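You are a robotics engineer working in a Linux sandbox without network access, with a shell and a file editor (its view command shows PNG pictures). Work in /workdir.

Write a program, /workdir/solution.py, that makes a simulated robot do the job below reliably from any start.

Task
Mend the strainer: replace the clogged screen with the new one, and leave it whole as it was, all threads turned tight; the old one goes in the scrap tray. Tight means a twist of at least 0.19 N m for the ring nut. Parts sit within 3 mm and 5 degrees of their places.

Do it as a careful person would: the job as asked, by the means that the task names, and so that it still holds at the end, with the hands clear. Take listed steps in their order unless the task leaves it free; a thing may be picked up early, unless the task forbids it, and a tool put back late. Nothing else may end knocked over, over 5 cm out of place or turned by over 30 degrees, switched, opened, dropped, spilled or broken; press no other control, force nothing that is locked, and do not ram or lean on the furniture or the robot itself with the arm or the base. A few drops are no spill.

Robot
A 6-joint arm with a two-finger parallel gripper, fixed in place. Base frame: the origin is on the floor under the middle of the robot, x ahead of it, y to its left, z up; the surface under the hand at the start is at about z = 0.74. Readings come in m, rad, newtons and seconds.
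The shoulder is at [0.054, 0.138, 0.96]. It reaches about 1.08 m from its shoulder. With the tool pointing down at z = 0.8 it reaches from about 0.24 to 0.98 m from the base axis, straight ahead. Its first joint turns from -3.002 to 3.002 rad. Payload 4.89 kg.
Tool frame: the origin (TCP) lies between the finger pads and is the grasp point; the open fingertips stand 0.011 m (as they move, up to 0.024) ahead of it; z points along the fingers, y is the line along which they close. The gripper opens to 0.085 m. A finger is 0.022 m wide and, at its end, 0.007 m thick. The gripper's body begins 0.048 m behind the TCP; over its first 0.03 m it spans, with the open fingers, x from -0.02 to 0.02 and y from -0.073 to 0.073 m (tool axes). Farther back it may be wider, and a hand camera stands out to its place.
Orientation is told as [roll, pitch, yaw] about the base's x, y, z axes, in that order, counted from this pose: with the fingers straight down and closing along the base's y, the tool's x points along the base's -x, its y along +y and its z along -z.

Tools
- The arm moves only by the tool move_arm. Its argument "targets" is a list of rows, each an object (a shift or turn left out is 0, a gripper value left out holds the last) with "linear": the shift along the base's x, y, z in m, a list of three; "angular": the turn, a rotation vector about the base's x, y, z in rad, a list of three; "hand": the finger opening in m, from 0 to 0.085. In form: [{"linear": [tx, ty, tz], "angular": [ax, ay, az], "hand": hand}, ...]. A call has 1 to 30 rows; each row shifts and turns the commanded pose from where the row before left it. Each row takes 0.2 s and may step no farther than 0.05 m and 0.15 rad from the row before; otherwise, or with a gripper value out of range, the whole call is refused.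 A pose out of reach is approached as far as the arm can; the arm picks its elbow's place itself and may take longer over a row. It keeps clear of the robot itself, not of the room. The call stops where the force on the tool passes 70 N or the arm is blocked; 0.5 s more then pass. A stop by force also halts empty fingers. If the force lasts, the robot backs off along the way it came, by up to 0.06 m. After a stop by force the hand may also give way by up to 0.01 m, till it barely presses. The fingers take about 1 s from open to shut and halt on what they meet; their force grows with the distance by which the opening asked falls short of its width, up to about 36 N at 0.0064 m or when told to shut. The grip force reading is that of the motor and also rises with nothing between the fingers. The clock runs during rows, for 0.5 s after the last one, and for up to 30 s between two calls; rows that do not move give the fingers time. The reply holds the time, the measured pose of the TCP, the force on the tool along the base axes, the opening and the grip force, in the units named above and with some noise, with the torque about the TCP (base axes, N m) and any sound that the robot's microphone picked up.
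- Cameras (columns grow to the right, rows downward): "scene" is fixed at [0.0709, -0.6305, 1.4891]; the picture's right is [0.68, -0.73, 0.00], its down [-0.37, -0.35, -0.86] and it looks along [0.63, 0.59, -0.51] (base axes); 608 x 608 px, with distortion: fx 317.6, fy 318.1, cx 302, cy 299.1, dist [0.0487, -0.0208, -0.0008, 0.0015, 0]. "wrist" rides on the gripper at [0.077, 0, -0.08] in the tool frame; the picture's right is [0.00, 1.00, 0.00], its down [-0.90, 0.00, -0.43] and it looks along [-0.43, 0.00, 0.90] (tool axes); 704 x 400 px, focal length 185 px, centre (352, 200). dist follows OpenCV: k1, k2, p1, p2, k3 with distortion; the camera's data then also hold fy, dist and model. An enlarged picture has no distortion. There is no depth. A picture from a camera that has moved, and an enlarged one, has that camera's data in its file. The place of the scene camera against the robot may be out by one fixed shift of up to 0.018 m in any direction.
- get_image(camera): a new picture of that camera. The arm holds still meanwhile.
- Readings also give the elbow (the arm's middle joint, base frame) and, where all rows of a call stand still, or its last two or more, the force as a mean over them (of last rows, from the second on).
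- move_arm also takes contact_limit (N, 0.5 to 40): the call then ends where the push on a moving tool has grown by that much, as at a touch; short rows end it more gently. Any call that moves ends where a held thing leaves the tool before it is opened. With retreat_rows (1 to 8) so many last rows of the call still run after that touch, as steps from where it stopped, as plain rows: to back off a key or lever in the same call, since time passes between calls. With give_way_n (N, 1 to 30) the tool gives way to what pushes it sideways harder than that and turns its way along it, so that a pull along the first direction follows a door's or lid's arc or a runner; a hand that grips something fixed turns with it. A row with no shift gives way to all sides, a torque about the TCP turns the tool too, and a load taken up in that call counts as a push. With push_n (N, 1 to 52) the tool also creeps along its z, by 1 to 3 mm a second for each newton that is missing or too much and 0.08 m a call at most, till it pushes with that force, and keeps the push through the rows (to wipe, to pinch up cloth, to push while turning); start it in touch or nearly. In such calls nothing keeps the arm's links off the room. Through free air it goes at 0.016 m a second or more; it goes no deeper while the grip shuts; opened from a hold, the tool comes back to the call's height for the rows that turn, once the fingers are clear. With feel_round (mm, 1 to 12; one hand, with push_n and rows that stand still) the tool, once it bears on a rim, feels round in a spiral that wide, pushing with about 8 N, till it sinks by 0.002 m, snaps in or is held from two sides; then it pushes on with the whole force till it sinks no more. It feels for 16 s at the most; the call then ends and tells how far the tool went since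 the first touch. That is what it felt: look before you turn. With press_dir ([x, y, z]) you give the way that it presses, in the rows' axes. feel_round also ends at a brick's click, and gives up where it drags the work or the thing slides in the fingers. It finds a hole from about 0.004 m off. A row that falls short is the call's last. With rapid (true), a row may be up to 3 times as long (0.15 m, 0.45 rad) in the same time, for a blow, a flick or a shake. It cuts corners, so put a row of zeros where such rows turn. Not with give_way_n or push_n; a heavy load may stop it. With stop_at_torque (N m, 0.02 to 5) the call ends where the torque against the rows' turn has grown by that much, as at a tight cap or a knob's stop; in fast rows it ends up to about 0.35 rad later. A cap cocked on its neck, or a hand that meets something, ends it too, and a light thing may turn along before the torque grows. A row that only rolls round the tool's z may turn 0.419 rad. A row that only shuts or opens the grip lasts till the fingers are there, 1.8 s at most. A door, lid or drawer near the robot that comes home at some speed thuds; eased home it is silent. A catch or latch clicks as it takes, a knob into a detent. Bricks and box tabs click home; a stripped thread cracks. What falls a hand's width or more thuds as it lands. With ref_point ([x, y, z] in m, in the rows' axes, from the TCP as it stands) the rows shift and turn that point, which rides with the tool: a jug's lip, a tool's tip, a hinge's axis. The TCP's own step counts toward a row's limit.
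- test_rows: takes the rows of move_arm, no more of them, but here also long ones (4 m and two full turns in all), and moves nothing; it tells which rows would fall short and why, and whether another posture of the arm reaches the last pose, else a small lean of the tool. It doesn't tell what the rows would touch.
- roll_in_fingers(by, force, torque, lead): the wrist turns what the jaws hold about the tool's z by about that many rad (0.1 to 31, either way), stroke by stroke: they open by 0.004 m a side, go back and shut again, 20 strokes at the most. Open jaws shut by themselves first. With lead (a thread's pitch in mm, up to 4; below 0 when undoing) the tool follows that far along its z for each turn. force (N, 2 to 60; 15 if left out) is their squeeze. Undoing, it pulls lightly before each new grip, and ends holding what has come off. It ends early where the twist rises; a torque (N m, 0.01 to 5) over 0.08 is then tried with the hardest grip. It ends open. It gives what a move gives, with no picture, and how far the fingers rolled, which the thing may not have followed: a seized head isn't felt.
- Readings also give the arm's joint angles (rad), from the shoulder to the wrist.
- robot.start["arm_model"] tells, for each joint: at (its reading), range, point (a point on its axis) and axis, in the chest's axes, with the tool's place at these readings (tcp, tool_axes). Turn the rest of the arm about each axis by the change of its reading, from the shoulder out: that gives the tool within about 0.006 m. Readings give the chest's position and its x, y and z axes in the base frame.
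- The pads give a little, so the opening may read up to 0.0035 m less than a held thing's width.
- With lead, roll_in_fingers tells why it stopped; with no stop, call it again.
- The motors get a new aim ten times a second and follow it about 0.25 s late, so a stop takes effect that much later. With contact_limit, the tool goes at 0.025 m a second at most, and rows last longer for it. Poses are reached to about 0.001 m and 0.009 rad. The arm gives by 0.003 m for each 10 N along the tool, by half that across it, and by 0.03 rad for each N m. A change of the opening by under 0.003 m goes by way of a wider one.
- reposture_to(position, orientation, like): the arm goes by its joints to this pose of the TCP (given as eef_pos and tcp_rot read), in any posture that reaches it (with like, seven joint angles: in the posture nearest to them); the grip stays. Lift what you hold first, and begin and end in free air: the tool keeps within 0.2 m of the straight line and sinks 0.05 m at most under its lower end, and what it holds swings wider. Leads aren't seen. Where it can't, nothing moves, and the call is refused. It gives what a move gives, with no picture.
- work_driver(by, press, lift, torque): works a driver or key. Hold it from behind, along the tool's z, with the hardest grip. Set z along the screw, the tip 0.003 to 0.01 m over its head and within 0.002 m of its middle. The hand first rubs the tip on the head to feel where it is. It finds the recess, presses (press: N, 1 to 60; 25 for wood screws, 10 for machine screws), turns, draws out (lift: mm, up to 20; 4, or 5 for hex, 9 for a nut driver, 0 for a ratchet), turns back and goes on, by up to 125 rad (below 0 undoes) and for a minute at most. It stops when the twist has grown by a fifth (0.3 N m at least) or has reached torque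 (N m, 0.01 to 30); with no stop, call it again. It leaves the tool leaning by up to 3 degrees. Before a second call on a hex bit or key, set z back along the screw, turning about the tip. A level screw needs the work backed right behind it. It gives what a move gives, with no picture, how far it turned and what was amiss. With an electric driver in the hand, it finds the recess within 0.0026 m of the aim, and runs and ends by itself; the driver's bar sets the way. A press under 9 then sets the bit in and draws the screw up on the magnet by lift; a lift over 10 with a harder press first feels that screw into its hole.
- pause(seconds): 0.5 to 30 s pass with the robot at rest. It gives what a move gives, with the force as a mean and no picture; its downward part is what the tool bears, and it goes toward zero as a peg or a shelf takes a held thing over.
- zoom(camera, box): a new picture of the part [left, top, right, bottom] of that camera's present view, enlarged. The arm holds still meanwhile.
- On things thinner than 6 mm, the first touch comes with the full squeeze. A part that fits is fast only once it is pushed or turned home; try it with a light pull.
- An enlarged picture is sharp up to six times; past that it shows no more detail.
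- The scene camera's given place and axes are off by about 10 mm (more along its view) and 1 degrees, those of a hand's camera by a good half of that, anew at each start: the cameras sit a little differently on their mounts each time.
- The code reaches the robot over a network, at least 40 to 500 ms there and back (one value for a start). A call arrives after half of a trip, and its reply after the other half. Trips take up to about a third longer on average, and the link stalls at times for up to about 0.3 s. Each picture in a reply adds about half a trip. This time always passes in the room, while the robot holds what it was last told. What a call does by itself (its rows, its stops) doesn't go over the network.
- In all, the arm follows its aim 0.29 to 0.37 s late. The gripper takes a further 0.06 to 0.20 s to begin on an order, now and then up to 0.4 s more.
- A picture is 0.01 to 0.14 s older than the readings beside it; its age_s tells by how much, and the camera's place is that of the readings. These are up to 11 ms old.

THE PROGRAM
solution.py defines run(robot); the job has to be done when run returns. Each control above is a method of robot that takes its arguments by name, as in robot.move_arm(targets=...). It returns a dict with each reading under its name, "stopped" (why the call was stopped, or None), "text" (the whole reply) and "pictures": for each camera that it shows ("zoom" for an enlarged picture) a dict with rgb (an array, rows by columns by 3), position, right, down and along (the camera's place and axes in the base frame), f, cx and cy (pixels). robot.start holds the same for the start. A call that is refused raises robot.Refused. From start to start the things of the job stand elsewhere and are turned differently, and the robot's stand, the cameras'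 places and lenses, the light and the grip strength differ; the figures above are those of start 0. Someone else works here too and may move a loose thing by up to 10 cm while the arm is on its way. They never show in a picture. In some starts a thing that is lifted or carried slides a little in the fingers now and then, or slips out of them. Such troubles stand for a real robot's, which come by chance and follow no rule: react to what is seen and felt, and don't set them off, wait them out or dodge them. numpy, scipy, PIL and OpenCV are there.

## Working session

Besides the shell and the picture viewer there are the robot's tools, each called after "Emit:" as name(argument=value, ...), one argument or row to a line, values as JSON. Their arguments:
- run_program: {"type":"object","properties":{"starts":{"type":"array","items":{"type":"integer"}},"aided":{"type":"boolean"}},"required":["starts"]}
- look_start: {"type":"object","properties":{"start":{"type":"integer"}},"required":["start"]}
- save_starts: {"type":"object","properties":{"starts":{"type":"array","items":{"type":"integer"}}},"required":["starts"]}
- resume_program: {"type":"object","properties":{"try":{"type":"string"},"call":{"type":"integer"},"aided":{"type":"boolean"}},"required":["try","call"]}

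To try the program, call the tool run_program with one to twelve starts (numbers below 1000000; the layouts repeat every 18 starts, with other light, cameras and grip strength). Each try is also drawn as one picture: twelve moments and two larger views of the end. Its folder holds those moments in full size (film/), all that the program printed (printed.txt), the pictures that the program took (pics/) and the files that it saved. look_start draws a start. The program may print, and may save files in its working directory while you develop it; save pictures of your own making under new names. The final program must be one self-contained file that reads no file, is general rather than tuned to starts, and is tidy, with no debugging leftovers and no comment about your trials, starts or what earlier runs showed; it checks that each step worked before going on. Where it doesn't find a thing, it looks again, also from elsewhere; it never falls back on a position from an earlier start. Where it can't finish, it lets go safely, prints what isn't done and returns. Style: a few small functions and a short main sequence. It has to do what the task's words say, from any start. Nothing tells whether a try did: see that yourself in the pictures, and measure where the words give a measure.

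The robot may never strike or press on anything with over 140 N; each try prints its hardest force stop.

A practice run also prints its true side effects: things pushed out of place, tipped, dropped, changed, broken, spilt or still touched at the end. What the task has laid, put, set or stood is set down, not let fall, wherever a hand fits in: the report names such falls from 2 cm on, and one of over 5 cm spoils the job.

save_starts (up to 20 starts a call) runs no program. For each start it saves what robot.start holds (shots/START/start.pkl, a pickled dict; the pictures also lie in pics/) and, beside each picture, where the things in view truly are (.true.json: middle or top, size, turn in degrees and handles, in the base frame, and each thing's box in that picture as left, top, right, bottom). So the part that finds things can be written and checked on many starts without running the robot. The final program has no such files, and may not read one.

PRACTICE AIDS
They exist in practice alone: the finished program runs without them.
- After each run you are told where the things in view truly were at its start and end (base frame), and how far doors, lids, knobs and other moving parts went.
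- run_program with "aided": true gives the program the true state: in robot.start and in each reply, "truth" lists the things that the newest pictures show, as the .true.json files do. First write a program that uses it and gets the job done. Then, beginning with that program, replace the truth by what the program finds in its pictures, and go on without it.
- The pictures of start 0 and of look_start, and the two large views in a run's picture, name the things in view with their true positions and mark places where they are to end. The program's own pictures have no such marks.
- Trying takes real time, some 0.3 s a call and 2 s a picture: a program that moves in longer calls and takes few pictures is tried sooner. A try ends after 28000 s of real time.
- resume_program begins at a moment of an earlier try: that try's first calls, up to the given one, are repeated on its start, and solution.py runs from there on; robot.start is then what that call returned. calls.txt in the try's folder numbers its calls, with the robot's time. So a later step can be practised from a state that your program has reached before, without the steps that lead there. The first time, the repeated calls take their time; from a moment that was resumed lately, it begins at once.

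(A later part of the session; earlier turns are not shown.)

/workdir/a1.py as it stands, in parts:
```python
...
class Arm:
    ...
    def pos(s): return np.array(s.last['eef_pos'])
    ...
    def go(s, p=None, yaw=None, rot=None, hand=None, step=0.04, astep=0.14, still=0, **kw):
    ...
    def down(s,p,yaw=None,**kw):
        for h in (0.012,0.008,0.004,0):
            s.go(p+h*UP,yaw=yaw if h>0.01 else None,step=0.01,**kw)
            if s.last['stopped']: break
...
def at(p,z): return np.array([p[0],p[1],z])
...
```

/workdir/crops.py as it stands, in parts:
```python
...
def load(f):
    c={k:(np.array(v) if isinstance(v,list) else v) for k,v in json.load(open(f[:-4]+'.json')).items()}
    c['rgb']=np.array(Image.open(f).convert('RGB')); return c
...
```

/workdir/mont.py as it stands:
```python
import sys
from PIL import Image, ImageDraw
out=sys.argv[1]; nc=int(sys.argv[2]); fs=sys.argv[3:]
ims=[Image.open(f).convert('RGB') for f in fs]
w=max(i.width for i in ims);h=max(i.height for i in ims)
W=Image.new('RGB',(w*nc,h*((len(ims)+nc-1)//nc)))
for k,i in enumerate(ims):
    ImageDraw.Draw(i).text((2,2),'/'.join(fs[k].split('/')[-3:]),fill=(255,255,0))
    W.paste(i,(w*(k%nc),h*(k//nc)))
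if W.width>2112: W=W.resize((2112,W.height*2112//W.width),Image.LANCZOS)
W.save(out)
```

View /workdir/m1.png

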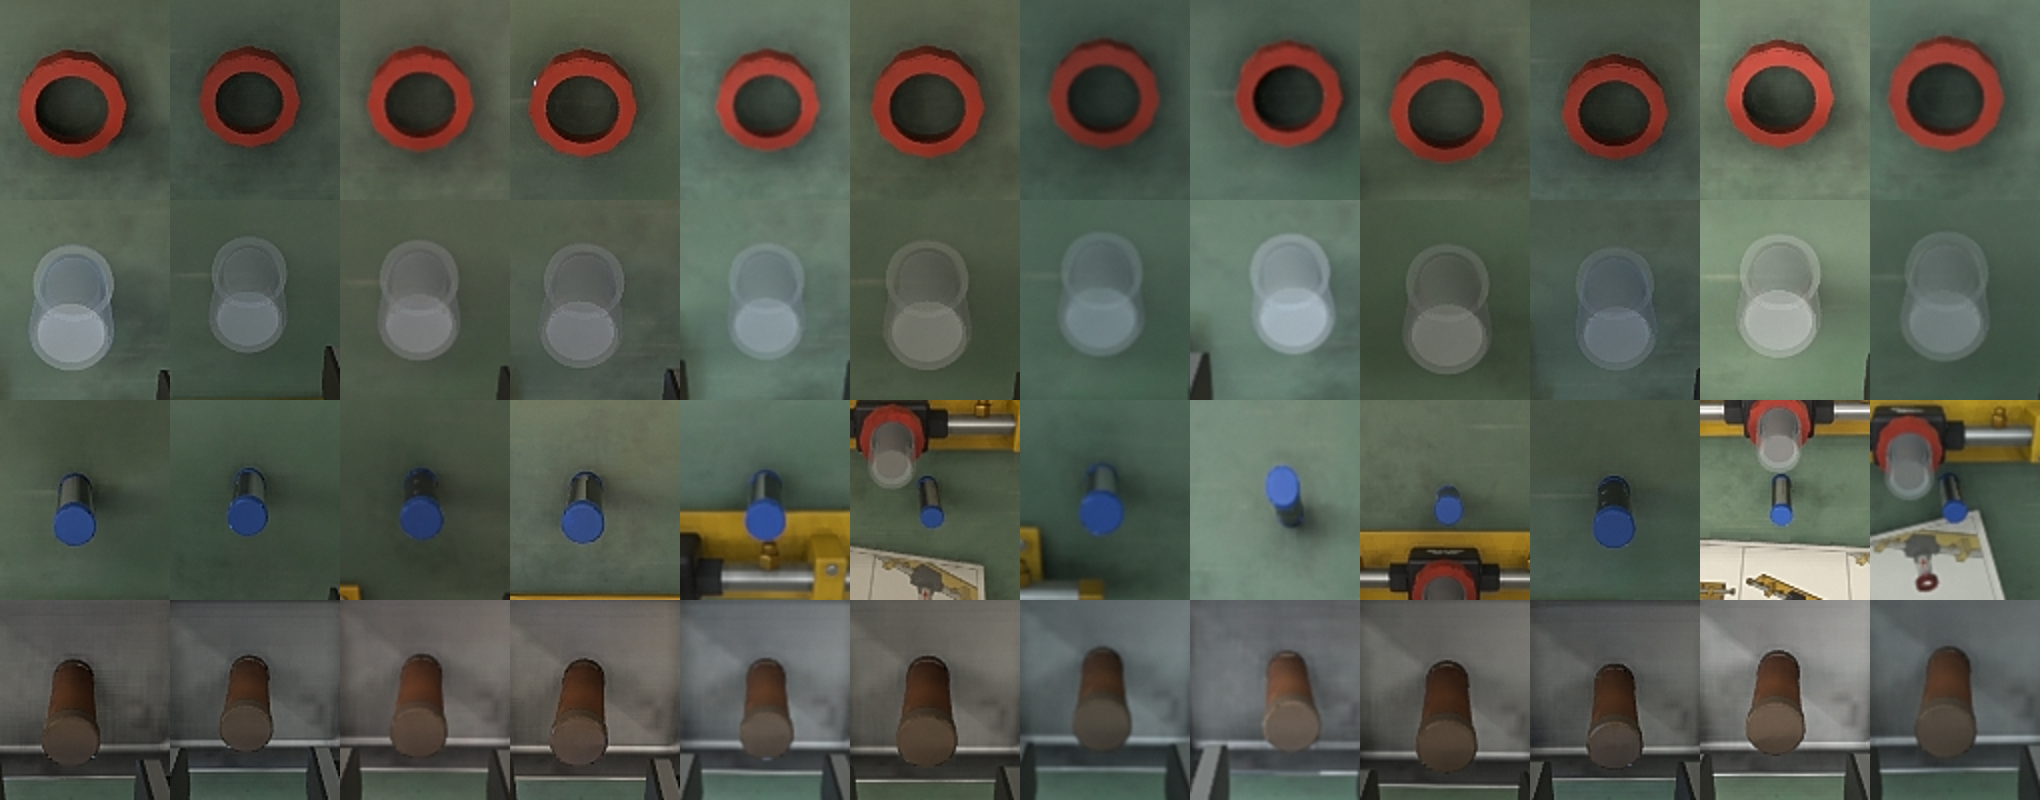

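```bash
cd /workdir; awk '$2>222 && $2<228 || $2>255 && $2<259 || $2>291 && $2<302' runs/008_start0/calls.txt | tr '\n' ';'; cat > e7.py <<'E'
def run(robot):
    A=Arm(robot); S=np.array([0.66291,0.52149,0]); f=np.array([1,1,0])/2**.5
    A.say=lambda *a:None
    r=robot.get_image(camera='wrist')
    def T(n): 
        t=[t for t in A.last['truth'] if t['name']==n][0]; return t['centre'],t['tilt']
    ring=A.last['gripper_width']>0.05
    name='ring nut' if ring else 'new screen'
    z0,z1=(0.909,0.835) if ring else (0.881,0.856)
    robot.zoom(camera='scene',box=[170,250,230,310])
    for off in (1,-1,2,-2,3,-3,4,-4):
        A.go(at(A.pos,z0+0.012),step=0.01); A.down(at(S+off*f/1000,z0)); p=A.pos
        A.go(at(A.pos,z1),step=0.003,contact_limit=5)
        print(off,round((p-S)@f*1000,1),'z',A.pos[2],round((A.pos-S)@f*1000,1),A.last['contact_force'],T(name),T('strainer bowl') if ring else '')
E
(sed '/^def run/,$d' a1.py; cat e7.py) > solution.py
```

```text
84 222.4 s move_arm;85 222.6 s get_image;86 223.8 s move_arm;87 225.1 s move_arm;88 226.1 s move_arm;89 227.2 s move_arm;90 227.4 s get_image;112 255.4 s move_arm;113 256.5 s move_arm;114 257.5 s move_arm;115 258.6 s move_arm;116 258.8 s get_image;143 292.0 s move_arm;144 293.1 s move_arm;145 294.1 s move_arm;146 295.2 s move_arm;147 295.4 s get_image;148 301.4 s move_arm;149 301.6 s get_image;150 301.9 s get_image;
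```

Emit:
resume_program(
  try="008_start0",
  call=146,
  aided=true,
)

```text
start 0: the program ran to its end; ended at 391 s after 50 calls; force stops 0; side effects: filter ring is still touched; picture: runs/011_start0/film.png
truly, at the start (base frame, m): new screen middle [0.456, 0.656, 0.776], turned 133.0 degrees; strainer bowl middle [0.663, 0.522, 0.844], turned -45.0 degrees; ring nut middle [0.663, 0.522, 0.811], turned -45.0 degrees; clogged screen middle [0.663, 0.522, 0.832], turned -45.0 degrees; scrap tray top [0.868, 0.246, 0.744], turned -45.0 degrees
truly, at the end (base frame, m): new screen middle [0.663, 0.522, 0.832], turned 134.0 degrees; strainer bowl middle [0.663, 0.522, 0.844], turned -40.0 degrees; ring nut middle [0.663, 0.522, 0.82], turned -40.0 degrees; clogged screen middle [0.867, 0.245, 0.78], turned -45.0 degrees; scrap tray top [0.868, 0.246, 0.744], turned -45.0 degrees; leaflet middle [0.886, 0.634, 0.873], turned -39.0 degrees; scrap tray middle [0.868, 0.246, 0.755], turned -45.0 degrees
1 0.8 z 0.842 0.8 [0.9, 0.5, 1.1] ([0.663, 0.522, 0.82], 0) ([0.663, 0.521, 0.844], 0)
-1 -1.0 z 0.8417 0.4 [2.3, 3.1, -0.3] ([0.663, 0.522, 0.82], 0) ([0.663, 0.521, 0.844], 0)
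2 2.0 z 0.8412 0.9 [-2.6, -2.8, 0.7] ([0.663, 0.522, 0.82], 0) ([0.664, 0.523, 0.844], 0)
-2 -2.2 z 0.8416 -0.4 [5.1, 4.3, -1.0] ([0.663, 0.522, 0.82], 0) ([0.662, 0.521, 0.844], 0)
3 3.0 z 0.8422 3.7 [0.9, 0.6, -0.3] ([0.666, 0.524, 0.822], 1) ([0.665, 0.524, 0.844], 0)
-3 -2.4 z 0.8406 -1.0 [3.3, 7.0, -3.7] ([0.663, 0.522, 0.82], 0) ([0.663, 0.52, 0.844], 0)
4 3.3 z 0.8894 4.7 [0.1, 0.2, -0.3] ([0.667, 0.525, 0.869], 10) ([0.663, 0.521, 0.844], 0)
-4 -3.6 z 0.8407 -1.7 [1.8, 2.6, 0.7] ([0.663, 0.522, 0.82], 0) ([0.663, 0.522, 0.844], 0)
```

Emit:
resume_program(
  try="008_start0",
  call=89,
  aided=true,
)

```text
start 0: the program ran to its end; ended at 289 s after 50 calls; force stops 0; side effects: filter screen is still touched; picture: runs/012_start0/film.png
truly, at the start (base frame, m): new screen middle [0.456, 0.656, 0.776], turned 133.0 degrees; strainer bowl middle [0.663, 0.522, 0.844], turned -45.0 degrees; ring nut middle [0.663, 0.522, 0.811], turned -45.0 degrees; clogged screen middle [0.663, 0.522, 0.832], turned -45.0 degrees; scrap tray top [0.868, 0.246, 0.744], turned -45.0 degrees
truly, at the end (base frame, m): new screen middle [0.66, 0.518, 0.848], turned 133.0 degrees; strainer bowl middle [0.515, 0.473, 0.772], turned -45.0 degrees; ring nut middle [0.615, 0.373, 0.75], turned -44.0 degrees; clogged screen middle [0.867, 0.245, 0.78], turned -45.0 degrees; scrap tray top [0.868, 0.246, 0.744], turned -45.0 degrees; leaflet middle [0.886, 0.634, 0.873], turned -39.0 degrees; scrap tray middle [0.868, 0.246, 0.755], turned -45.0 degrees
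1 1.1 z 0.8623 0.9 [0.3, 0.3, 1.5] ([0.664, 0.522, 0.832], 0) 
-1 -0.8 z 0.8622 -0.4 [0.7, 1.0, 1.0] ([0.662, 0.521, 0.832], 0) 
2 1.6 z 0.8623 1.6 [0.0, -0.2, 0.6] ([0.664, 0.522, 0.832], 0) 
-2 -1.9 z 0.8742 -0.7 [-0.4, -0.2, -0.4] ([0.662, 0.521, 0.844], 1) 
3 2.9 z 0.8752 2.8 [-1.6, -0.4, 0.1] ([0.665, 0.523, 0.845], 0) 
-3 -4.3 z 0.8781 -4.3 [1.4, 0.4, 1.0] ([0.659, 0.518, 0.848], 0) 
4 4.7 z 0.8781 5.0 [-0.5, 0.2, 1.0] ([0.666, 0.525, 0.848], 0) 
-4 -3.7 z 0.8784 -3.9 [0.9, 0.5, 1.1] ([0.66, 0.518, 0.848], 0)
```

```bash
cd /workdir; cat > d1.py <<'E'
import numpy as np, cv2, pickle
from scipy.spatial.transform import Rotation as Rot
UP=np.array([0,0,1.]); STILL=dict(linear=[0,0,0])
def at(p,z): return np.array([p[0],p[1],z])
def heading(a): return np.array([np.cos(a),np.sin(a),0])
class Arm:
    def __init__(s, robot):
        s.r=robot; s.now=robot.start
    @property
    def pos(s): return np.array(s.now['eef_pos'])
    @property
    def angles(s):
        r,p,y=s.now['tcp_rot']; q=s.now['joint angles']
        return np.array([r,p,y+2*np.pi*round((q[0]-q[6]-y)/2/np.pi)])
    def go(s,p,yaw=None,lean=0,step=0.04,**kw):
        a0=s.angles; a1=a0 if yaw is None else np.array([0,-lean,yaw]); d=p-s.pos
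        n=int(1+max(np.linalg.norm(d)/step,np.abs(a1-a0).sum()/0.14))
        R=Rot.from_euler('xyz',np.linspace(a0,a1,n+1))
        rows=[dict(linear=(d/n).tolist(),angular=t.tolist()) for t in (R[1:]*R[:-1].inv()).as_rotvec()]+[STILL]
        for i in range(0,len(rows),30):
            s.now=s.r.move_arm(targets=rows[i:i+30],**kw)
            if s.now['stopped']: print('STOP',s.now['stopped']); break
        if np.linalg.norm(s.pos-p)>0.006: print('short',p,s.pos)
def proj(c,p):
    d=np.array(p)-c['position']
    return np.array([c['cx']+c['f']*(d@c['right'])/(d@c['along']),c['cy']+c['f']*(d@c['down'])/(d@c['along'])])
def run(robot):
    A=Arm(robot); out={}
    T={t['name']:t for t in robot.start['truth']}
    S=np.array(T['ring nut']['centre']); Y=np.radians(T['ring nut']['yaw']+90); f=heading(Y); l=np.cross(UP,f)
    def snap(tag,p=None):
        r=robot.get_image(camera='wrist'); c=r['pictures']['wrist']; T.update({t['name']:t for t in r['truth']})
        if p is not None:
            u,v=proj(c,p); h=c['f']*0.055/((p-c['position'])@c['along'])
            c=robot.zoom(camera='wrist',box=[int(u-h),int(v-h),int(u+h),int(v+h)])['pictures']['zoom']
        out[tag]=dict(c,tcp=A.pos,rot=A.now['tcp_rot'])
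    az=np.arctan2(A.pos[1],A.pos[0])
    A.go(at(A.pos,1.1),az,0.45); snap('survey')
    A.go(at(S-0.1*f,1.06),Y,0.15); snap('over')
    for i,(a,b,z,dy) in enumerate([(-0.04,0,1.02,0),(-0.05,0.12,0.93,0),(0,0.04,0.93,1.5),(0,0,0.92,0),(0,-0.04,0.93,-1.5),(-0.05,-0.12,0.93,0)]):
        A.go(at(S+a*f+b*l,z),Y+dy); snap(f'cal{i}',S)
    N=np.array(T['new screen']['centre']); r=np.hypot(N[0]-0.06,N[1]); lean=float(np.clip((r-0.86)/0.3,0,0.45))
    A.go(at(N-0.03*f,0.94),Y,lean); snap('hover'); snap('hoverz',N)
    A.go(at(N,0.92),Y,lean); A.go(at(N,0.81),Y,lean,step=0.01,contact_limit=4); snap('grip'); snap('gripz',N+0.02*UP)
    c=robot.start['pictures']['scene']; u,v=proj(c,A.pos+0.04*UP)
    robot.zoom(camera='scene',box=[int(u-50),int(v-50),int(u+50),int(v+50)])
    out['truth']=T
    pickle.dump(out,open('data.pkl','wb'))
E
cp d1.py solution.py
```

```text
(no output)
```

Emit:
run_program(
  starts=[2,4,6,7,9,10,11,12,13,14,15,17],
  aided=true,
)

```text
start 2: the program ran to its end; ended at 49 s after 32 calls; force stops 0; side effects: none; picture: runs/013_start2/film.png
truly, at the start (base frame, m): new screen middle [0.306, 0.692, 0.776], turned 136.0 degrees; strainer bowl middle [0.628, 0.628, 0.844], turned -45.0 degrees; ring nut middle [0.628, 0.628, 0.811], turned -45.0 degrees; clogged screen middle [0.628, 0.628, 0.832], turned -45.0 degrees; scrap tray top [0.833, 0.352, 0.744], turned -45.0 degrees
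truly, at the end (base frame, m): new screen middle [0.306, 0.692, 0.776], turned 136.0 degrees; strainer bowl middle [0.628, 0.628, 0.844], turned -45.0 degrees; ring nut middle [0.628, 0.628, 0.811], turned -45.0 degrees; clogged screen middle [0.628, 0.628, 0.832], turned -45.0 degrees; scrap tray top [0.833, 0.352, 0.744], turned -45.0 degrees

start 4: the program ran to its end; ended at 29 s after 32 calls; force stops 0; side effects: none; picture: runs/013_start4/film.png
truly, at the start (base frame, m): new screen middle [0.399, 0.459, 0.776], turned -89.0 degrees; strainer bowl middle [0.451, 0.593, 0.844], turned -45.0 degrees; ring nut middle [0.451, 0.593, 0.811], turned -45.0 degrees; clogged screen middle [0.451, 0.593, 0.832], turned -45.0 degrees; scrap tray top [0.656, 0.317, 0.744], turned -45.0 degrees; scrap tray middle [0.656, 0.317, 0.755], turned -45.0 degrees
truly, at the end (base frame, m): new screen middle [0.399, 0.459, 0.776], turned -89.0 degrees; ring nut middle [0.451, 0.593, 0.811], turned -45.0 degrees; scrap tray top [0.656, 0.317, 0.744], turned -45.0 degrees; scrap tray middle [0.656, 0.317, 0.755], turned -45.0 degrees; leaflet middle [0.519, 0.818, 0.873], turned -31.0 degrees

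start 6: the program ran to its end; ended at 34 s after 32 calls; force stops 0; side effects: none; picture: runs/013_start6/film.png
truly, at the start (base frame, m): new screen middle [0.555, 0.683, 0.776], turned 163.0 degrees; strainer bowl middle [0.522, 0.593, 0.844], turned -45.0 degrees; ring nut middle [0.522, 0.593, 0.811], turned -45.0 degrees; clogged screen middle [0.522, 0.593, 0.832], turned -45.0 degrees; scrap tray top [0.727, 0.317, 0.744], turned -45.0 degrees
truly, at the end (base frame, m): new screen middle [0.555, 0.683, 0.776], turned 163.0 degrees; strainer bowl middle [0.522, 0.593, 0.844], turned -45.0 degrees; ring nut middle [0.522, 0.593, 0.811], turned -45.0 degrees; clogged screen middle [0.522, 0.593, 0.832], turned -45.0 degrees; scrap tray top [0.727, 0.317, 0.744], turned -45.0 degrees; leaflet middle [0.782, 0.704, 0.873], turned -55.0 degrees; scrap tray middle [0.727, 0.317, 0.755], turned -45.0 degrees

start 7: the program ran to its end; ended at 39 s after 32 calls; force stops 0; side effects: none; picture: runs/013_start7/film.png
truly, at the start (base frame, m): new screen middle [0.328, 0.677, 0.776], turned 162.0 degrees; strainer bowl middle [0.557, 0.557, 0.844], turned -45.0 degrees; ring nut middle [0.557, 0.557, 0.811], turned -45.0 degrees; clogged screen middle [0.557, 0.557, 0.832], turned -45.0 degrees; scrap tray top [0.762, 0.282, 0.744], turned -45.0 degrees
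truly, at the end (base frame, m): new screen middle [0.328, 0.677, 0.776], turned 162.0 degrees; strainer bowl middle [0.557, 0.557, 0.844], turned -45.0 degrees; ring nut middle [0.557, 0.557, 0.811], turned -45.0 degrees; clogged screen middle [0.557, 0.557, 0.832], turned -45.0 degrees; scrap tray top [0.762, 0.282, 0.744], turned -45.0 degrees; leaflet middle [0.722, 0.774, 0.873], turned -40.0 degrees

start 9: the program ran to its end; ended at 38 s after 32 calls; force stops 0; side effects: none; picture: runs/013_start9/film.png
truly, at the start (base frame, m): new screen middle [0.503, 0.649, 0.776], turned -26.0 degrees; strainer bowl middle [0.557, 0.699, 0.844], turned -45.0 degrees; ring nut middle [0.557, 0.699, 0.811], turned -45.0 degrees; clogged screen middle [0.557, 0.699, 0.832], turned -45.0 degrees; scrap tray middle [0.762, 0.423, 0.755], turned -45.0 degrees
truly, at the end (base frame, m): new screen middle [0.503, 0.649, 0.776], turned -26.0 degrees; strainer bowl middle [0.557, 0.699, 0.844], turned -45.0 degrees; ring nut middle [0.557, 0.699, 0.811], turned -45.0 degrees; clogged screen middle [0.557, 0.699, 0.832], turned -45.0 degrees; leaflet middle [0.629, 0.925, 0.873], turned -34.0 degrees; scrap tray middle [0.762, 0.423, 0.755], turned -45.0 degrees

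start 10: the program ran to its end; ended at 39 s after 32 calls; force stops 0; side effects: none; picture: runs/013_start10/film.png
truly, at the start (base frame, m): new screen middle [0.396, 0.519, 0.776], turned 46.0 degrees; strainer bowl middle [0.557, 0.557, 0.844], turned -45.0 degrees; ring nut middle [0.557, 0.557, 0.811], turned -45.0 degrees; clogged screen middle [0.557, 0.557, 0.832], turned -45.0 degrees; scrap tray top [0.762, 0.282, 0.744], turned -45.0 degrees
truly, at the end (base frame, m): new screen middle [0.396, 0.519, 0.776], turned 46.0 degrees; strainer bowl middle [0.557, 0.557, 0.844], turned -45.0 degrees; ring nut middle [0.557, 0.557, 0.811], turned -45.0 degrees; clogged screen middle [0.557, 0.557, 0.832], turned -45.0 degrees; scrap tray top [0.762, 0.282, 0.744], turned -45.0 degrees; leaflet middle [0.59, 0.77, 0.873], turned -40.0 degrees; scrap tray middle [0.762, 0.282, 0.755], turned -45.0 degrees
short [0.2623 0.3917 1.1   ] [0.2631 0.3918 1.0846]

start 11: the program ran to its end; ended at 32 s after 32 calls; force stops 0; side effects: filter bowl is still touched; picture: runs/013_start11/film.png
truly, at the start (base frame, m): new screen middle [0.735, 0.668, 0.776], turned 178.0 degrees; strainer bowl middle [0.663, 0.593, 0.844], turned -45.0 degrees; ring nut middle [0.663, 0.593, 0.811], turned -45.0 degrees; clogged screen middle [0.663, 0.593, 0.832], turned -45.0 degrees; scrap tray top [0.868, 0.317, 0.744], turned -45.0 degrees
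truly, at the end (base frame, m): new screen middle [0.735, 0.668, 0.776], turned 178.0 degrees; strainer bowl middle [0.663, 0.593, 0.844], turned -45.0 degrees; ring nut middle [0.663, 0.593, 0.811], turned -45.0 degrees; clogged screen middle [0.663, 0.593, 0.832], turned -45.0 degrees; scrap tray top [0.868, 0.317, 0.744], turned -45.0 degrees; leaflet middle [0.859, 0.809, 0.873], turned -49.0 degrees; scrap tray middle [0.868, 0.317, 0.755], turned -45.0 degrees
STOP stopped in row 12: the force on the tool changed by as much as was asked; the commanded pose now lies on the row's line, as far along as the tool got
short [0.735 0.668 0.81 ] [0.7353 0.6668 0.8221]

start 12: the program ran to its end; ended at 32 s after 32 calls; force stops 0; side effects: none; picture: runs/013_start12/film.png
truly, at the start (base frame, m): new screen middle [0.955, 0.145, 0.776], turned -153.0 degrees; strainer bowl middle [0.888, 0.1, 0.844], turned -90.0 degrees; ring nut middle [0.888, 0.1, 0.811], turned -90.0 degrees; clogged screen middle [0.888, 0.1, 0.832], turned -90.0 degrees; scrap tray top [0.838, -0.24, 0.744], turned -90.0 degrees
truly, at the end (base frame, m): new screen middle [0.955, 0.145, 0.776], turned -153.0 degrees; strainer bowl middle [0.888, 0.1, 0.844], turned -90.0 degrees; ring nut middle [0.888, 0.1, 0.811], turned -90.0 degrees; clogged screen middle [0.888, 0.1, 0.832], turned -90.0 degrees; leaflet middle [1.139, 0.005, 0.873], turned -74.0 degrees; scrap tray middle [0.838, -0.24, 0.755], turned -90.0 degrees

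start 13: the program ran to its end; ended at 32 s after 32 calls; force stops 0; side effects: none; picture: runs/013_start13/film.png
truly, at the start (base frame, m): new screen middle [0.711, 0.459, 0.776], turned -19.0 degrees; strainer bowl middle [0.699, 0.557, 0.844], turned -45.0 degrees; ring nut middle [0.699, 0.557, 0.811], turned -45.0 degrees; clogged screen middle [0.699, 0.557, 0.832], turned -45.0 degrees; scrap tray top [0.904, 0.281, 0.744], turned -45.0 degrees
truly, at the end (base frame, m): new screen middle [0.711, 0.459, 0.776], turned -19.0 degrees; strainer bowl middle [0.699, 0.557, 0.844], turned -45.0 degrees; ring nut middle [0.699, 0.557, 0.811], turned -45.0 degrees; clogged screen middle [0.699, 0.557, 0.832], turned -45.0 degrees; scrap tray top [0.904, 0.281, 0.744], turned -45.0 degrees; leaflet middle [0.876, 0.636, 0.873], turned -46.0 degrees; scrap tray middle [0.904, 0.281, 0.755], turned -45.0 degrees

start 14: the program ran to its end; ended at 33 s after 32 calls; force stops 0; side effects: none; picture: runs/013_start14/film.png
truly, at the start (base frame, m): new screen middle [0.368, 0.447, 0.776], turned 2.0 degrees; strainer bowl middle [0.557, 0.486, 0.844], turned -45.0 degrees; ring nut middle [0.557, 0.486, 0.811], turned -45.0 degrees; clogged screen middle [0.557, 0.486, 0.832], turned -45.0 degrees; scrap tray top [0.762, 0.211, 0.744], turned -45.0 degrees
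truly, at the end (base frame, m): new screen middle [0.368, 0.447, 0.776], turned 2.0 degrees; strainer bowl middle [0.557, 0.486, 0.844], turned -45.0 degrees; ring nut middle [0.557, 0.486, 0.811], turned -45.0 degrees; clogged screen middle [0.557, 0.486, 0.832], turned -45.0 degrees; scrap tray top [0.762, 0.211, 0.744], turned -45.0 degrees; leaflet middle [0.775, 0.601, 0.873], turned -43.0 degrees
short [0.43679185 0.53549747 0.93      ] [0.4384 0.5301 0.9274]

start 15: the program ran to its end; ended at 46 s after 32 calls; force stops 0; side effects: none; picture: runs/013_start15/film.png
truly, at the start (base frame, m): new screen middle [0.587, 0.41, 0.776], turned -18.0 degrees; strainer bowl middle [0.699, 0.557, 0.844], turned -45.0 degrees; ring nut middle [0.699, 0.557, 0.811], turned -45.0 degrees; clogged screen middle [0.699, 0.557, 0.832], turned -45.0 degrees; scrap tray top [0.904, 0.281, 0.744], turned -45.0 degrees
truly, at the end (base frame, m): new screen middle [0.587, 0.41, 0.776], turned -18.0 degrees; strainer bowl middle [0.699, 0.557, 0.844], turned -45.0 degrees; ring nut middle [0.699, 0.557, 0.811], turned -45.0 degrees; scrap tray top [0.904, 0.281, 0.744], turned -45.0 degrees; scrap tray middle [0.904, 0.281, 0.755], turned -45.0 degrees; leaflet middle [0.786, 0.786, 0.873], turned -38.0 degrees

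start 17: the program ran to its end; ended at 31 s after 32 calls; force stops 0; side effects: none; picture: runs/013_start17/film.png
truly, at the start (base frame, m): new screen middle [0.305, 0.323, 0.776], turned 69.0 degrees; strainer bowl middle [0.557, 0.486, 0.844], turned -45.0 degrees; ring nut middle [0.557, 0.486, 0.811], turned -45.0 degrees; clogged screen middle [0.557, 0.486, 0.832], turned -45.0 degrees; scrap tray top [0.762, 0.211, 0.744], turned -45.0 degrees
truly, at the end (base frame, m): new screen middle [0.305, 0.323, 0.776], turned 69.0 degrees; strainer bowl middle [0.557, 0.486, 0.844], turned -45.0 degrees; ring nut middle [0.557, 0.486, 0.811], turned -45.0 degrees; clogged screen middle [0.557, 0.486, 0.832], turned -45.0 degrees; scrap tray top [0.762, 0.211, 0.744], turned -45.0 degrees
```

```bash
cd /workdir; ls runs/013_start11; python3 -c "
import pickle,glob
from PIL import Image
W=Image.new('RGB',(704*3,400*4))
for i,s in enumerate([2,7,10,12]):
    d=pickle.load(open(f'runs/013_start{s}/data.pkl','rb'))
    for j,t in enumerate(['survey','over','cal2']): W.paste(Image.fromarray(d[t]['rgb']),(704*j,400*i))
W=W.resize((1584,1200)); W.save('m1.png')
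"; python3 mont.py m2.png 3 $(ls runs/013_start11/pics/*zoom.png | tail -1) $(ls runs/013_start12/pics/*zoom.png | tail -1) $(ls runs/013_start13/pics/*zoom.png | tail -1); python3 -c "
import pickle,numpy as np
from scipy.spatial.transform import Rotation as Rot
import glob
for f in sorted(glob.glob('shots/*/start.pkl')):
    d=pickle.load(open(f,'rb'));c=d['pictures']['wrist']; print(np.round(c['position']-d['eef_pos'],4),np.round(np.degrees(np.arcsin(c['along'][0])),1),end='; ')
"
```

```text
calls.txt
data.pkl
film
film.png
pics
printed.txt
solution.py
[-0.0772 -0.0008  0.081 ] 25.5; [-0.0765  0.0004  0.0813] 25.5; [-0.0774  0.0002  0.0813] 25.5; [-0.0764  0.      0.0809] 25.5; [-0.0764  0.0002  0.0808] 25.4; [-0.0767 -0.0005  0.0809] 25.5; [-0.0765  0.0001  0.0816] 25.5; [-0.0774  0.0002  0.0811] 25.5; [-0.0777  0.0001  0.0808] 25.5; [-0.0771  0.0005  0.0811] 25.5; [-0.0768 -0.0009  0.081 ] 25.4; [-0.0777  0.0004  0.0811] 25.6; [-0.0763 -0.0002  0.0781] 25.5; [-0.0766  0.0005  0.081 ] 25.5; [-0.0764 -0.0001  0.0811] 25.5; [-0.077  -0.0005  0.081 ] 25.6; [-0.0775 -0.0006  0.0811] 25.6; [-0.0767  0.0003  0.0813] 25.4; [-0.0765  0.0003  0.0811] 25.5; [-0.0761  0.0001  0.081 ] 25.4; [-0.0772 -0.0006  0.0813] 25.5; [-0.0768  0.0004  0.081 ] 25.5; [-0.0773  0.0003  0.0806] 25.5; [-0.0764 -0.0004  0.0812] 25.5; 
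```

View /workdir/m1.png

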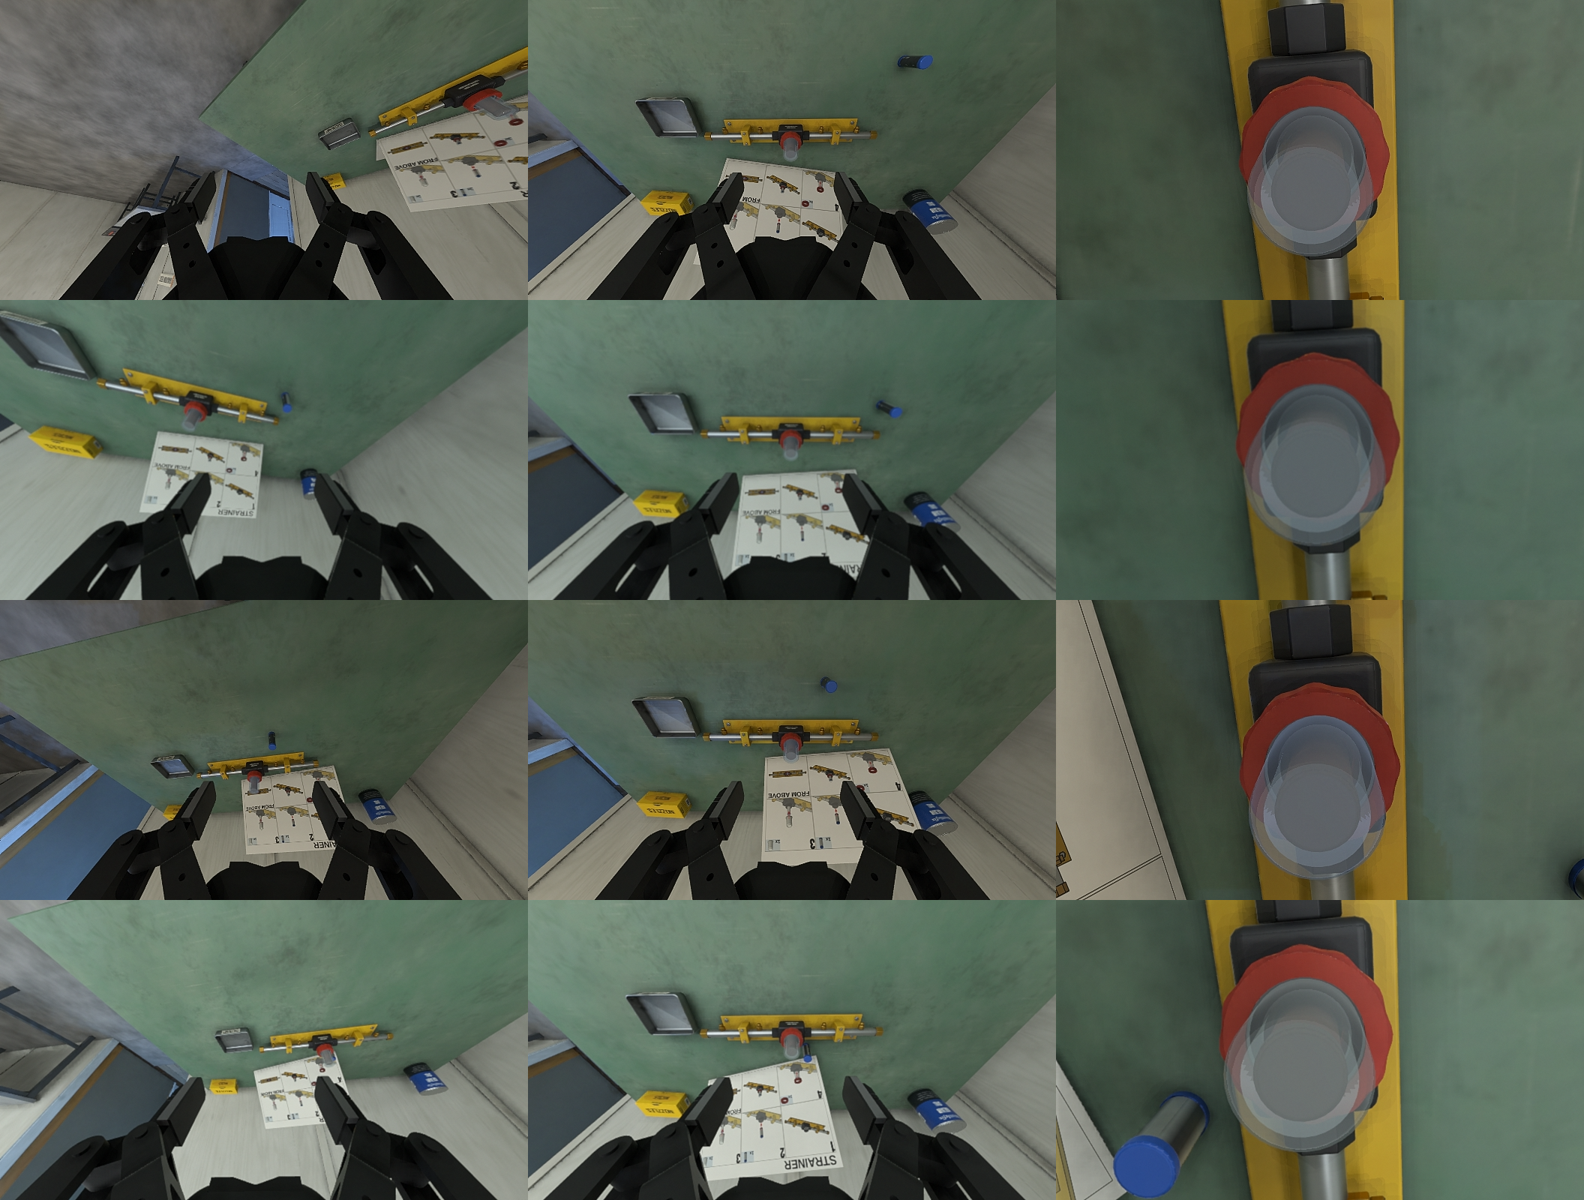

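View /workdir/m2.png

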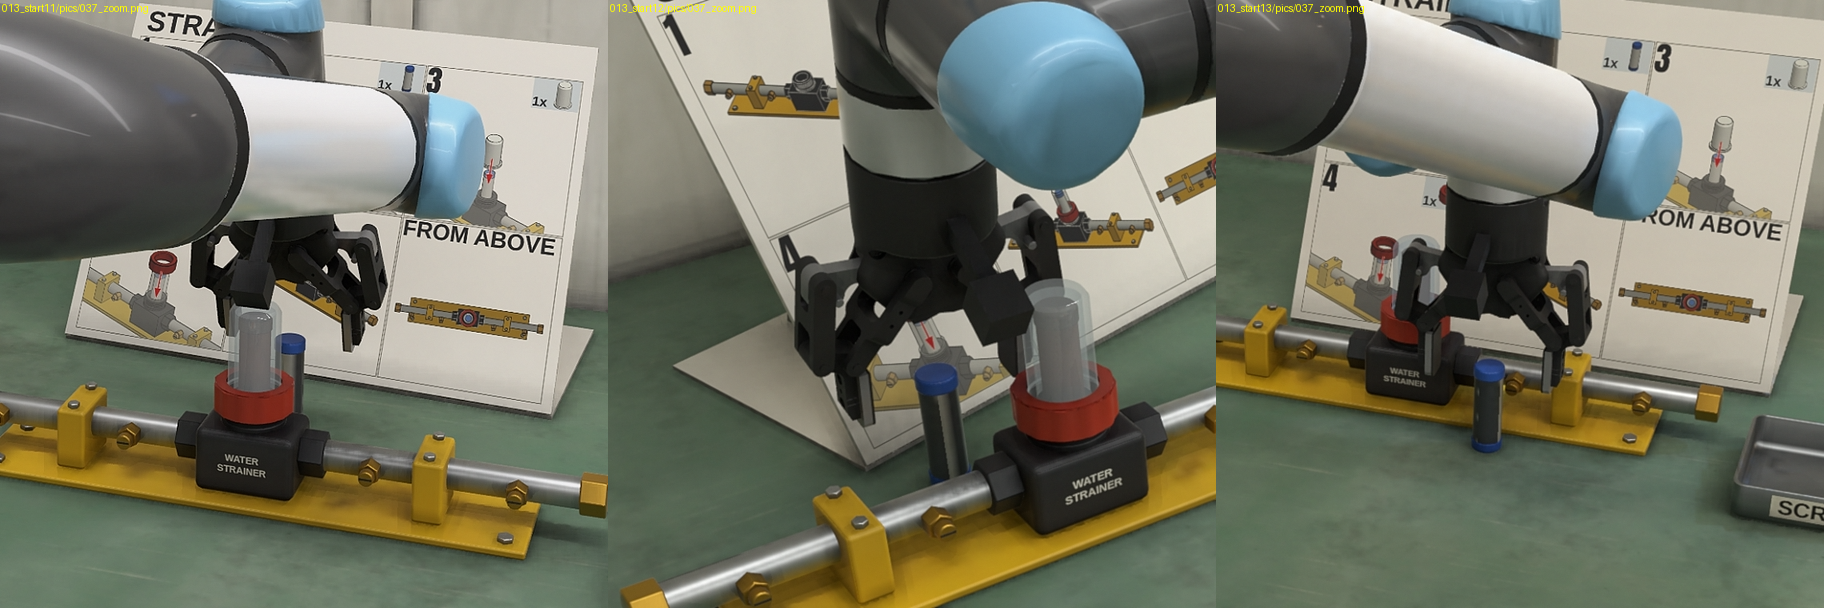

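```bash
cd /workdir; cat > vis.py <<'E'
import numpy as np, cv2
from collections import namedtuple
from scipy.optimize import least_squares
from scipy.spatial.transform import Rotation
UP=np.array([0,0,1.])
def at(p,z): return np.array([p[0],p[1],z])
def heading(a): return np.array([np.cos(a),np.sin(a),0])
def red(r,g,b): return (r-1.5*g)/(r+g+b+30)/0.25
def blue(r,g,b): return (b-np.maximum(r,g))/(r+g+b+30)/0.15
def brown(r,g,b): return (r-g)/(r+g+b+30)/0.08
def milky(r,g,b): return np.log(b+15)/0.08
def yellow(r,g,b): return (np.minimum(r,g)-b)/(r+g+b+30)/0.25
def green(r,g,b): return (g-(r+b)/2)/(r+g+b+30)/0.04
Part=namedtuple('Part','name tint height drums')
RING=Part('ring nut',red,0.020,[(0.028,-0.010,0.010)])
NEW=Part('new screen',blue,0.072,[(0.012,0.027,0.036),(0.012,-0.036,-0.030)])
BOWL=Part('strainer bowl',milky,0.064,[(0.023,-0.032,-0.028),(0.019,-0.032,0.032),(0.016,0.028,0.032)])
OLD=Part('clogged screen',brown,0.072,[(0.012,-0.036,0.036)])
class View:
    def __init__(s,pic,mount=np.zeros(6)):
        s.pic=pic
        given=np.column_stack([pic['right'],pic['down'],pic['along']])
        s.eye=pic['position']+given@mount[:3]
        s.axes=given@Rotation.from_rotvec(mount[3:]).as_matrix()
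    def pixels(s,p):
        d=(p-s.eye)@s.axes
        return d[...,:2]/np.maximum(d[...,2:],1e-3)*s.pic['f']+[s.pic['cx'],s.pic['cy']]
    def tinted(s,tint,blur):
        im=tint(*s.pic['rgb'].astype(np.float32).transpose(2,0,1))
        return cv2.GaussianBlur(im,(0,0),max(blur,0.6))
    def sample(s,im,p):
        return cv2.remap(im,s.pixels(p).astype(np.float32),None,cv2.INTER_LINEAR,borderValue=np.nan)
def outline_score(view,im,part,centres,axis,gap):
    u=np.cross(axis,[0.6,0.8,0.001]); u/=np.linalg.norm(u)
    t=np.linspace(0,2*np.pi,36,endpoint=False)[:,None]
    radial=np.cos(t)*u+np.sin(t)*np.cross(axis,u)
    eye=view.eye-centres
    along=eye@axis; across=eye-along[:,None]*axis; far=np.linalg.norm(across,axis=1,keepdims=True)+1e-9
    total=weight=0
    def contrast(p,n):
        p=centres[:,None]+p
        return np.nan_to_num(np.tanh(view.sample(im,p-gap*n)-view.sample(im,p+gap*n)))
    for R,lo,hi in part.drums:
        side=eye@radial.T>R
        for h,sg in((lo,-1),(hi,1)):
            on=(side^((along-h)*sg>0)[:,None])*2*np.pi*R/36
            total=total+(on*contrast(R*radial+h*axis,radial+0.5*sg*axis)).sum(1); weight=weight+on.sum(1)
        c=np.minimum(R/far,1)
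        for sg in(-1,1):
            n=((c*across+sg*np.sqrt(1-c*c)*np.cross(axis,across))/far)[:,None]
            w=(hi-lo)*np.sqrt(1-c*c)[:,0]*far[:,0]/np.linalg.norm(eye,axis=1)
            total=total+w*contrast(R*n+np.linspace(lo,hi,10)[1:-1,None]*axis,n).mean(1); weight=weight+w
    return total/weight
def grid(c,span,step):
    t=np.arange(-span,span+step/2,step)
    return c+np.stack([*np.meshgrid(t,t),np.zeros((len(t),len(t)))],-1)
def match(view,part,guess,span,axis=UP,gaps=(0.004,0.002,0.001)):
    c=guess
    for gap in gaps:
        step=gap*0.75 if gap==gaps[0] else gap/4
        im=view.tinted(part.tint,0.6*gap*view.pic['f']/np.linalg.norm(c-view.eye))
        g=grid(c,span,step).reshape(-1,3)
        sc=np.concatenate([outline_score(view,im,part,k,axis,gap) for k in np.array_split(g,len(g)//2000+1)])
        best=g[sc.argmax()]
        w=np.maximum(sc-0.95*sc.max(),0)*(np.linalg.norm(g-best,axis=1)<2*gap)+1e-12*(sc==sc.max())
        c=w@g/w.sum(); span=gap
    return c,sc.max()
def calibrate(pics,centre):
    mount=np.zeros(6)
    for span in(0.025,0.005):
        views=[View(p,mount) for p in pics]
        found=[match(v,RING,centre,span) for v in views]
        seen=[v.pixels(c) for v,(c,_) in zip(views,found)]
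        def miss(x):
            c=at(x[6:],centre[2])
            e=[(View(p,x[:6]).pixels(c)-s)/p['f']*np.linalg.norm(c-p['position']) for p,s in zip(pics,seen)]
            return np.r_[np.ravel(e)/0.0003,x[:3]/0.006,x[3:6]/0.012]
        fit=least_squares(miss,np.r_[mount,centre[:2]],loss='soft_l1',x_scale=0.001)
        mount,centre=fit.x[:6],at(fit.x[6:],centre[2])
    return mount,centre,fit.fun[:-6]*0.3,[s for _,s in found]
E
cat > t1.py <<'E'
from vis import *
import pickle,glob,time
np.set_printoptions(precision=2,suppress=True,linewidth=200)
def exact(T):
    S=np.array(T['ring nut']['centre']); Y=np.radians(T['ring nut']['yaw']+90); f=heading(Y); l=np.cross(UP,f)
    return at((0.888+0.05*round((S@f-0.888)/0.05))*f+0.05*round(S@l/0.05)*l,0.811),f,l
if __name__=='__main__':
  for fn in sorted(glob.glob('runs/013*/data.pkl')):
    d=pickle.load(open(fn,'rb')); S,f,l=exact(d['truth']); t=time.time()
    m,c,res,sc=calibrate([d[f'cal{i}'] for i in range(6)],S+[0.005,-0.005,0])
    N=np.array(d['truth']['new screen']['centre'])
    o=[match(View(d[k],m),NEW,N+[0.004,0.003,0],0.03) for k in('over','hover','hoverz','grip','gripz')]
    print(fn[9:16],np.array([(c-S)@f,(c-S)@l])*1000,m*1000,'res %.2f'%np.abs(res).max(),'%.2f'%min(sc),'|',*[np.r_[(p-N)[:2]*1000,s] for p,s in o],'%.1f'%(time.time()-t))
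E
python3 t1.py
```

```text
start10 [0.02 0.75] [ 0.41 -3.67 -3.56  0.93 -0.29 -0.87] res 0.10 0.49 | [ 0.54 -0.29  0.4 ] [-0.42 -0.55  0.44] [0.06 0.56 0.66] [-0.25  0.66  0.6 ] [-0.2   0.99  0.65] 0.8
start11 [ 0.44 -0.48] [ 1.94  3.06  1.83 -0.17  2.04  6.01] res 0.14 0.48 | [ 1.23 -1.51  0.27] [ 1.18 -0.46  0.52] [1.21 0.34 0.68] [ 1.83 -0.26  0.54] [1.84 0.1  0.61] 0.7
start12 [0.37 0.25] [ 3.37  2.31 10.48 -3.77  2.75  8.86] res 0.32 0.52 | [-1.61 -1.66  0.35] [-0.68 -0.03  0.44] [0.51 0.58 0.65] [0.34 0.37 0.55] [0.61 0.66 0.62] 0.7
start13 [ 0.23 -0.55] [-1.38 -0.81  5.09  9.18 -5.26  0.57] res 0.17 0.50 | [ 0.29 -1.39  0.41] [24.56 29.33  0.31] [ 0.53 -0.27  0.69] [ 0.33 -0.42  0.65] [ 0.37 -0.11  0.67] 0.7
start14 [ 0.32 -0.77] [-0.32 -4.35 10.51  3.98 -1.85 13.64] res 0.13 0.54 | [ 1.78 -0.57  0.38] [ 0.78 -1.53  0.41] [ 1.26 -0.16  0.65] [ 1.28 -0.9   0.57] [ 1.2  -0.36  0.63] 0.8
start15 [0.06 0.81] [ 2.35  0.24  0.4   3.48 -6.27  3.45] res 0.13 0.49 | [ 0.13 -0.03  0.43] [-0.34 -1.05  0.4 ] [-0.08  0.26  0.64] [-0.16 -0.19  0.57] [-0.17  0.2   0.63] 0.7
start17 [0.31 0.43] [-3.7   3.48  2.97 -6.57 -4.22 -4.11] res 0.17 0.51 | [15.05 38.12  0.  ] [ 0.33 -0.8   0.43] [0.57 0.58 0.65] [0.74 1.13 0.59] [0.79 1.57 0.65] 0.7
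start2/ [-0.64  0.03] [  3.91   1.27 -15.51  -4.05  -4.86   7.39] res 0.14 0.48 | [-0.   -1.67  0.55] [-1.15 -2.42  0.43] [-1.   -1.23  0.66] [-0.77 -1.77  0.6 ] [-0.72 -1.33  0.66] 0.7
start4/ [0.49 0.26] [ 5.93 -0.18  0.68  6.5   0.7  -2.63] res 0.19 0.50 | [ 0.05 -0.34  0.36] [22.23 25.48  0.21] [0.31 0.66 0.63] [0.69 1.01 0.59] [0.72 1.28 0.64] 0.7
start6/ [-0.81  0.02] [ 2.2  -2.65  8.26 -3.4   6.01 -3.45] res 0.10 0.48 | [ 0.04 -2.77  0.32] [-0.5  -1.72  0.43] [-0.28 -0.66  0.65] [-0.6  -0.75  0.58] [-0.65 -0.51  0.61] 0.7
start7/ [0.22 0.29] [ 0.11  4.84  3.27  5.17  6.79 -9.  ] res 0.29 0.50 | [ 0.79 -1.01  0.42] [ 0.22 -0.73  0.37] [0.39 0.56 0.63] [ 0.17 -0.02  0.59] [0.14 0.29 0.65] 0.8
start9/ [ 0.31 -0.6 ] [-0.82 -2.4   7.93  7.27 -5.88 -9.65] res 0.09 0.49 | [23.34 20.44  0.26] [18.87 25.92  0.29] [ 1.12 -0.25  0.67] [ 1.09 -0.23  0.62] [ 1.02 -0.02  0.66] 0.8
```

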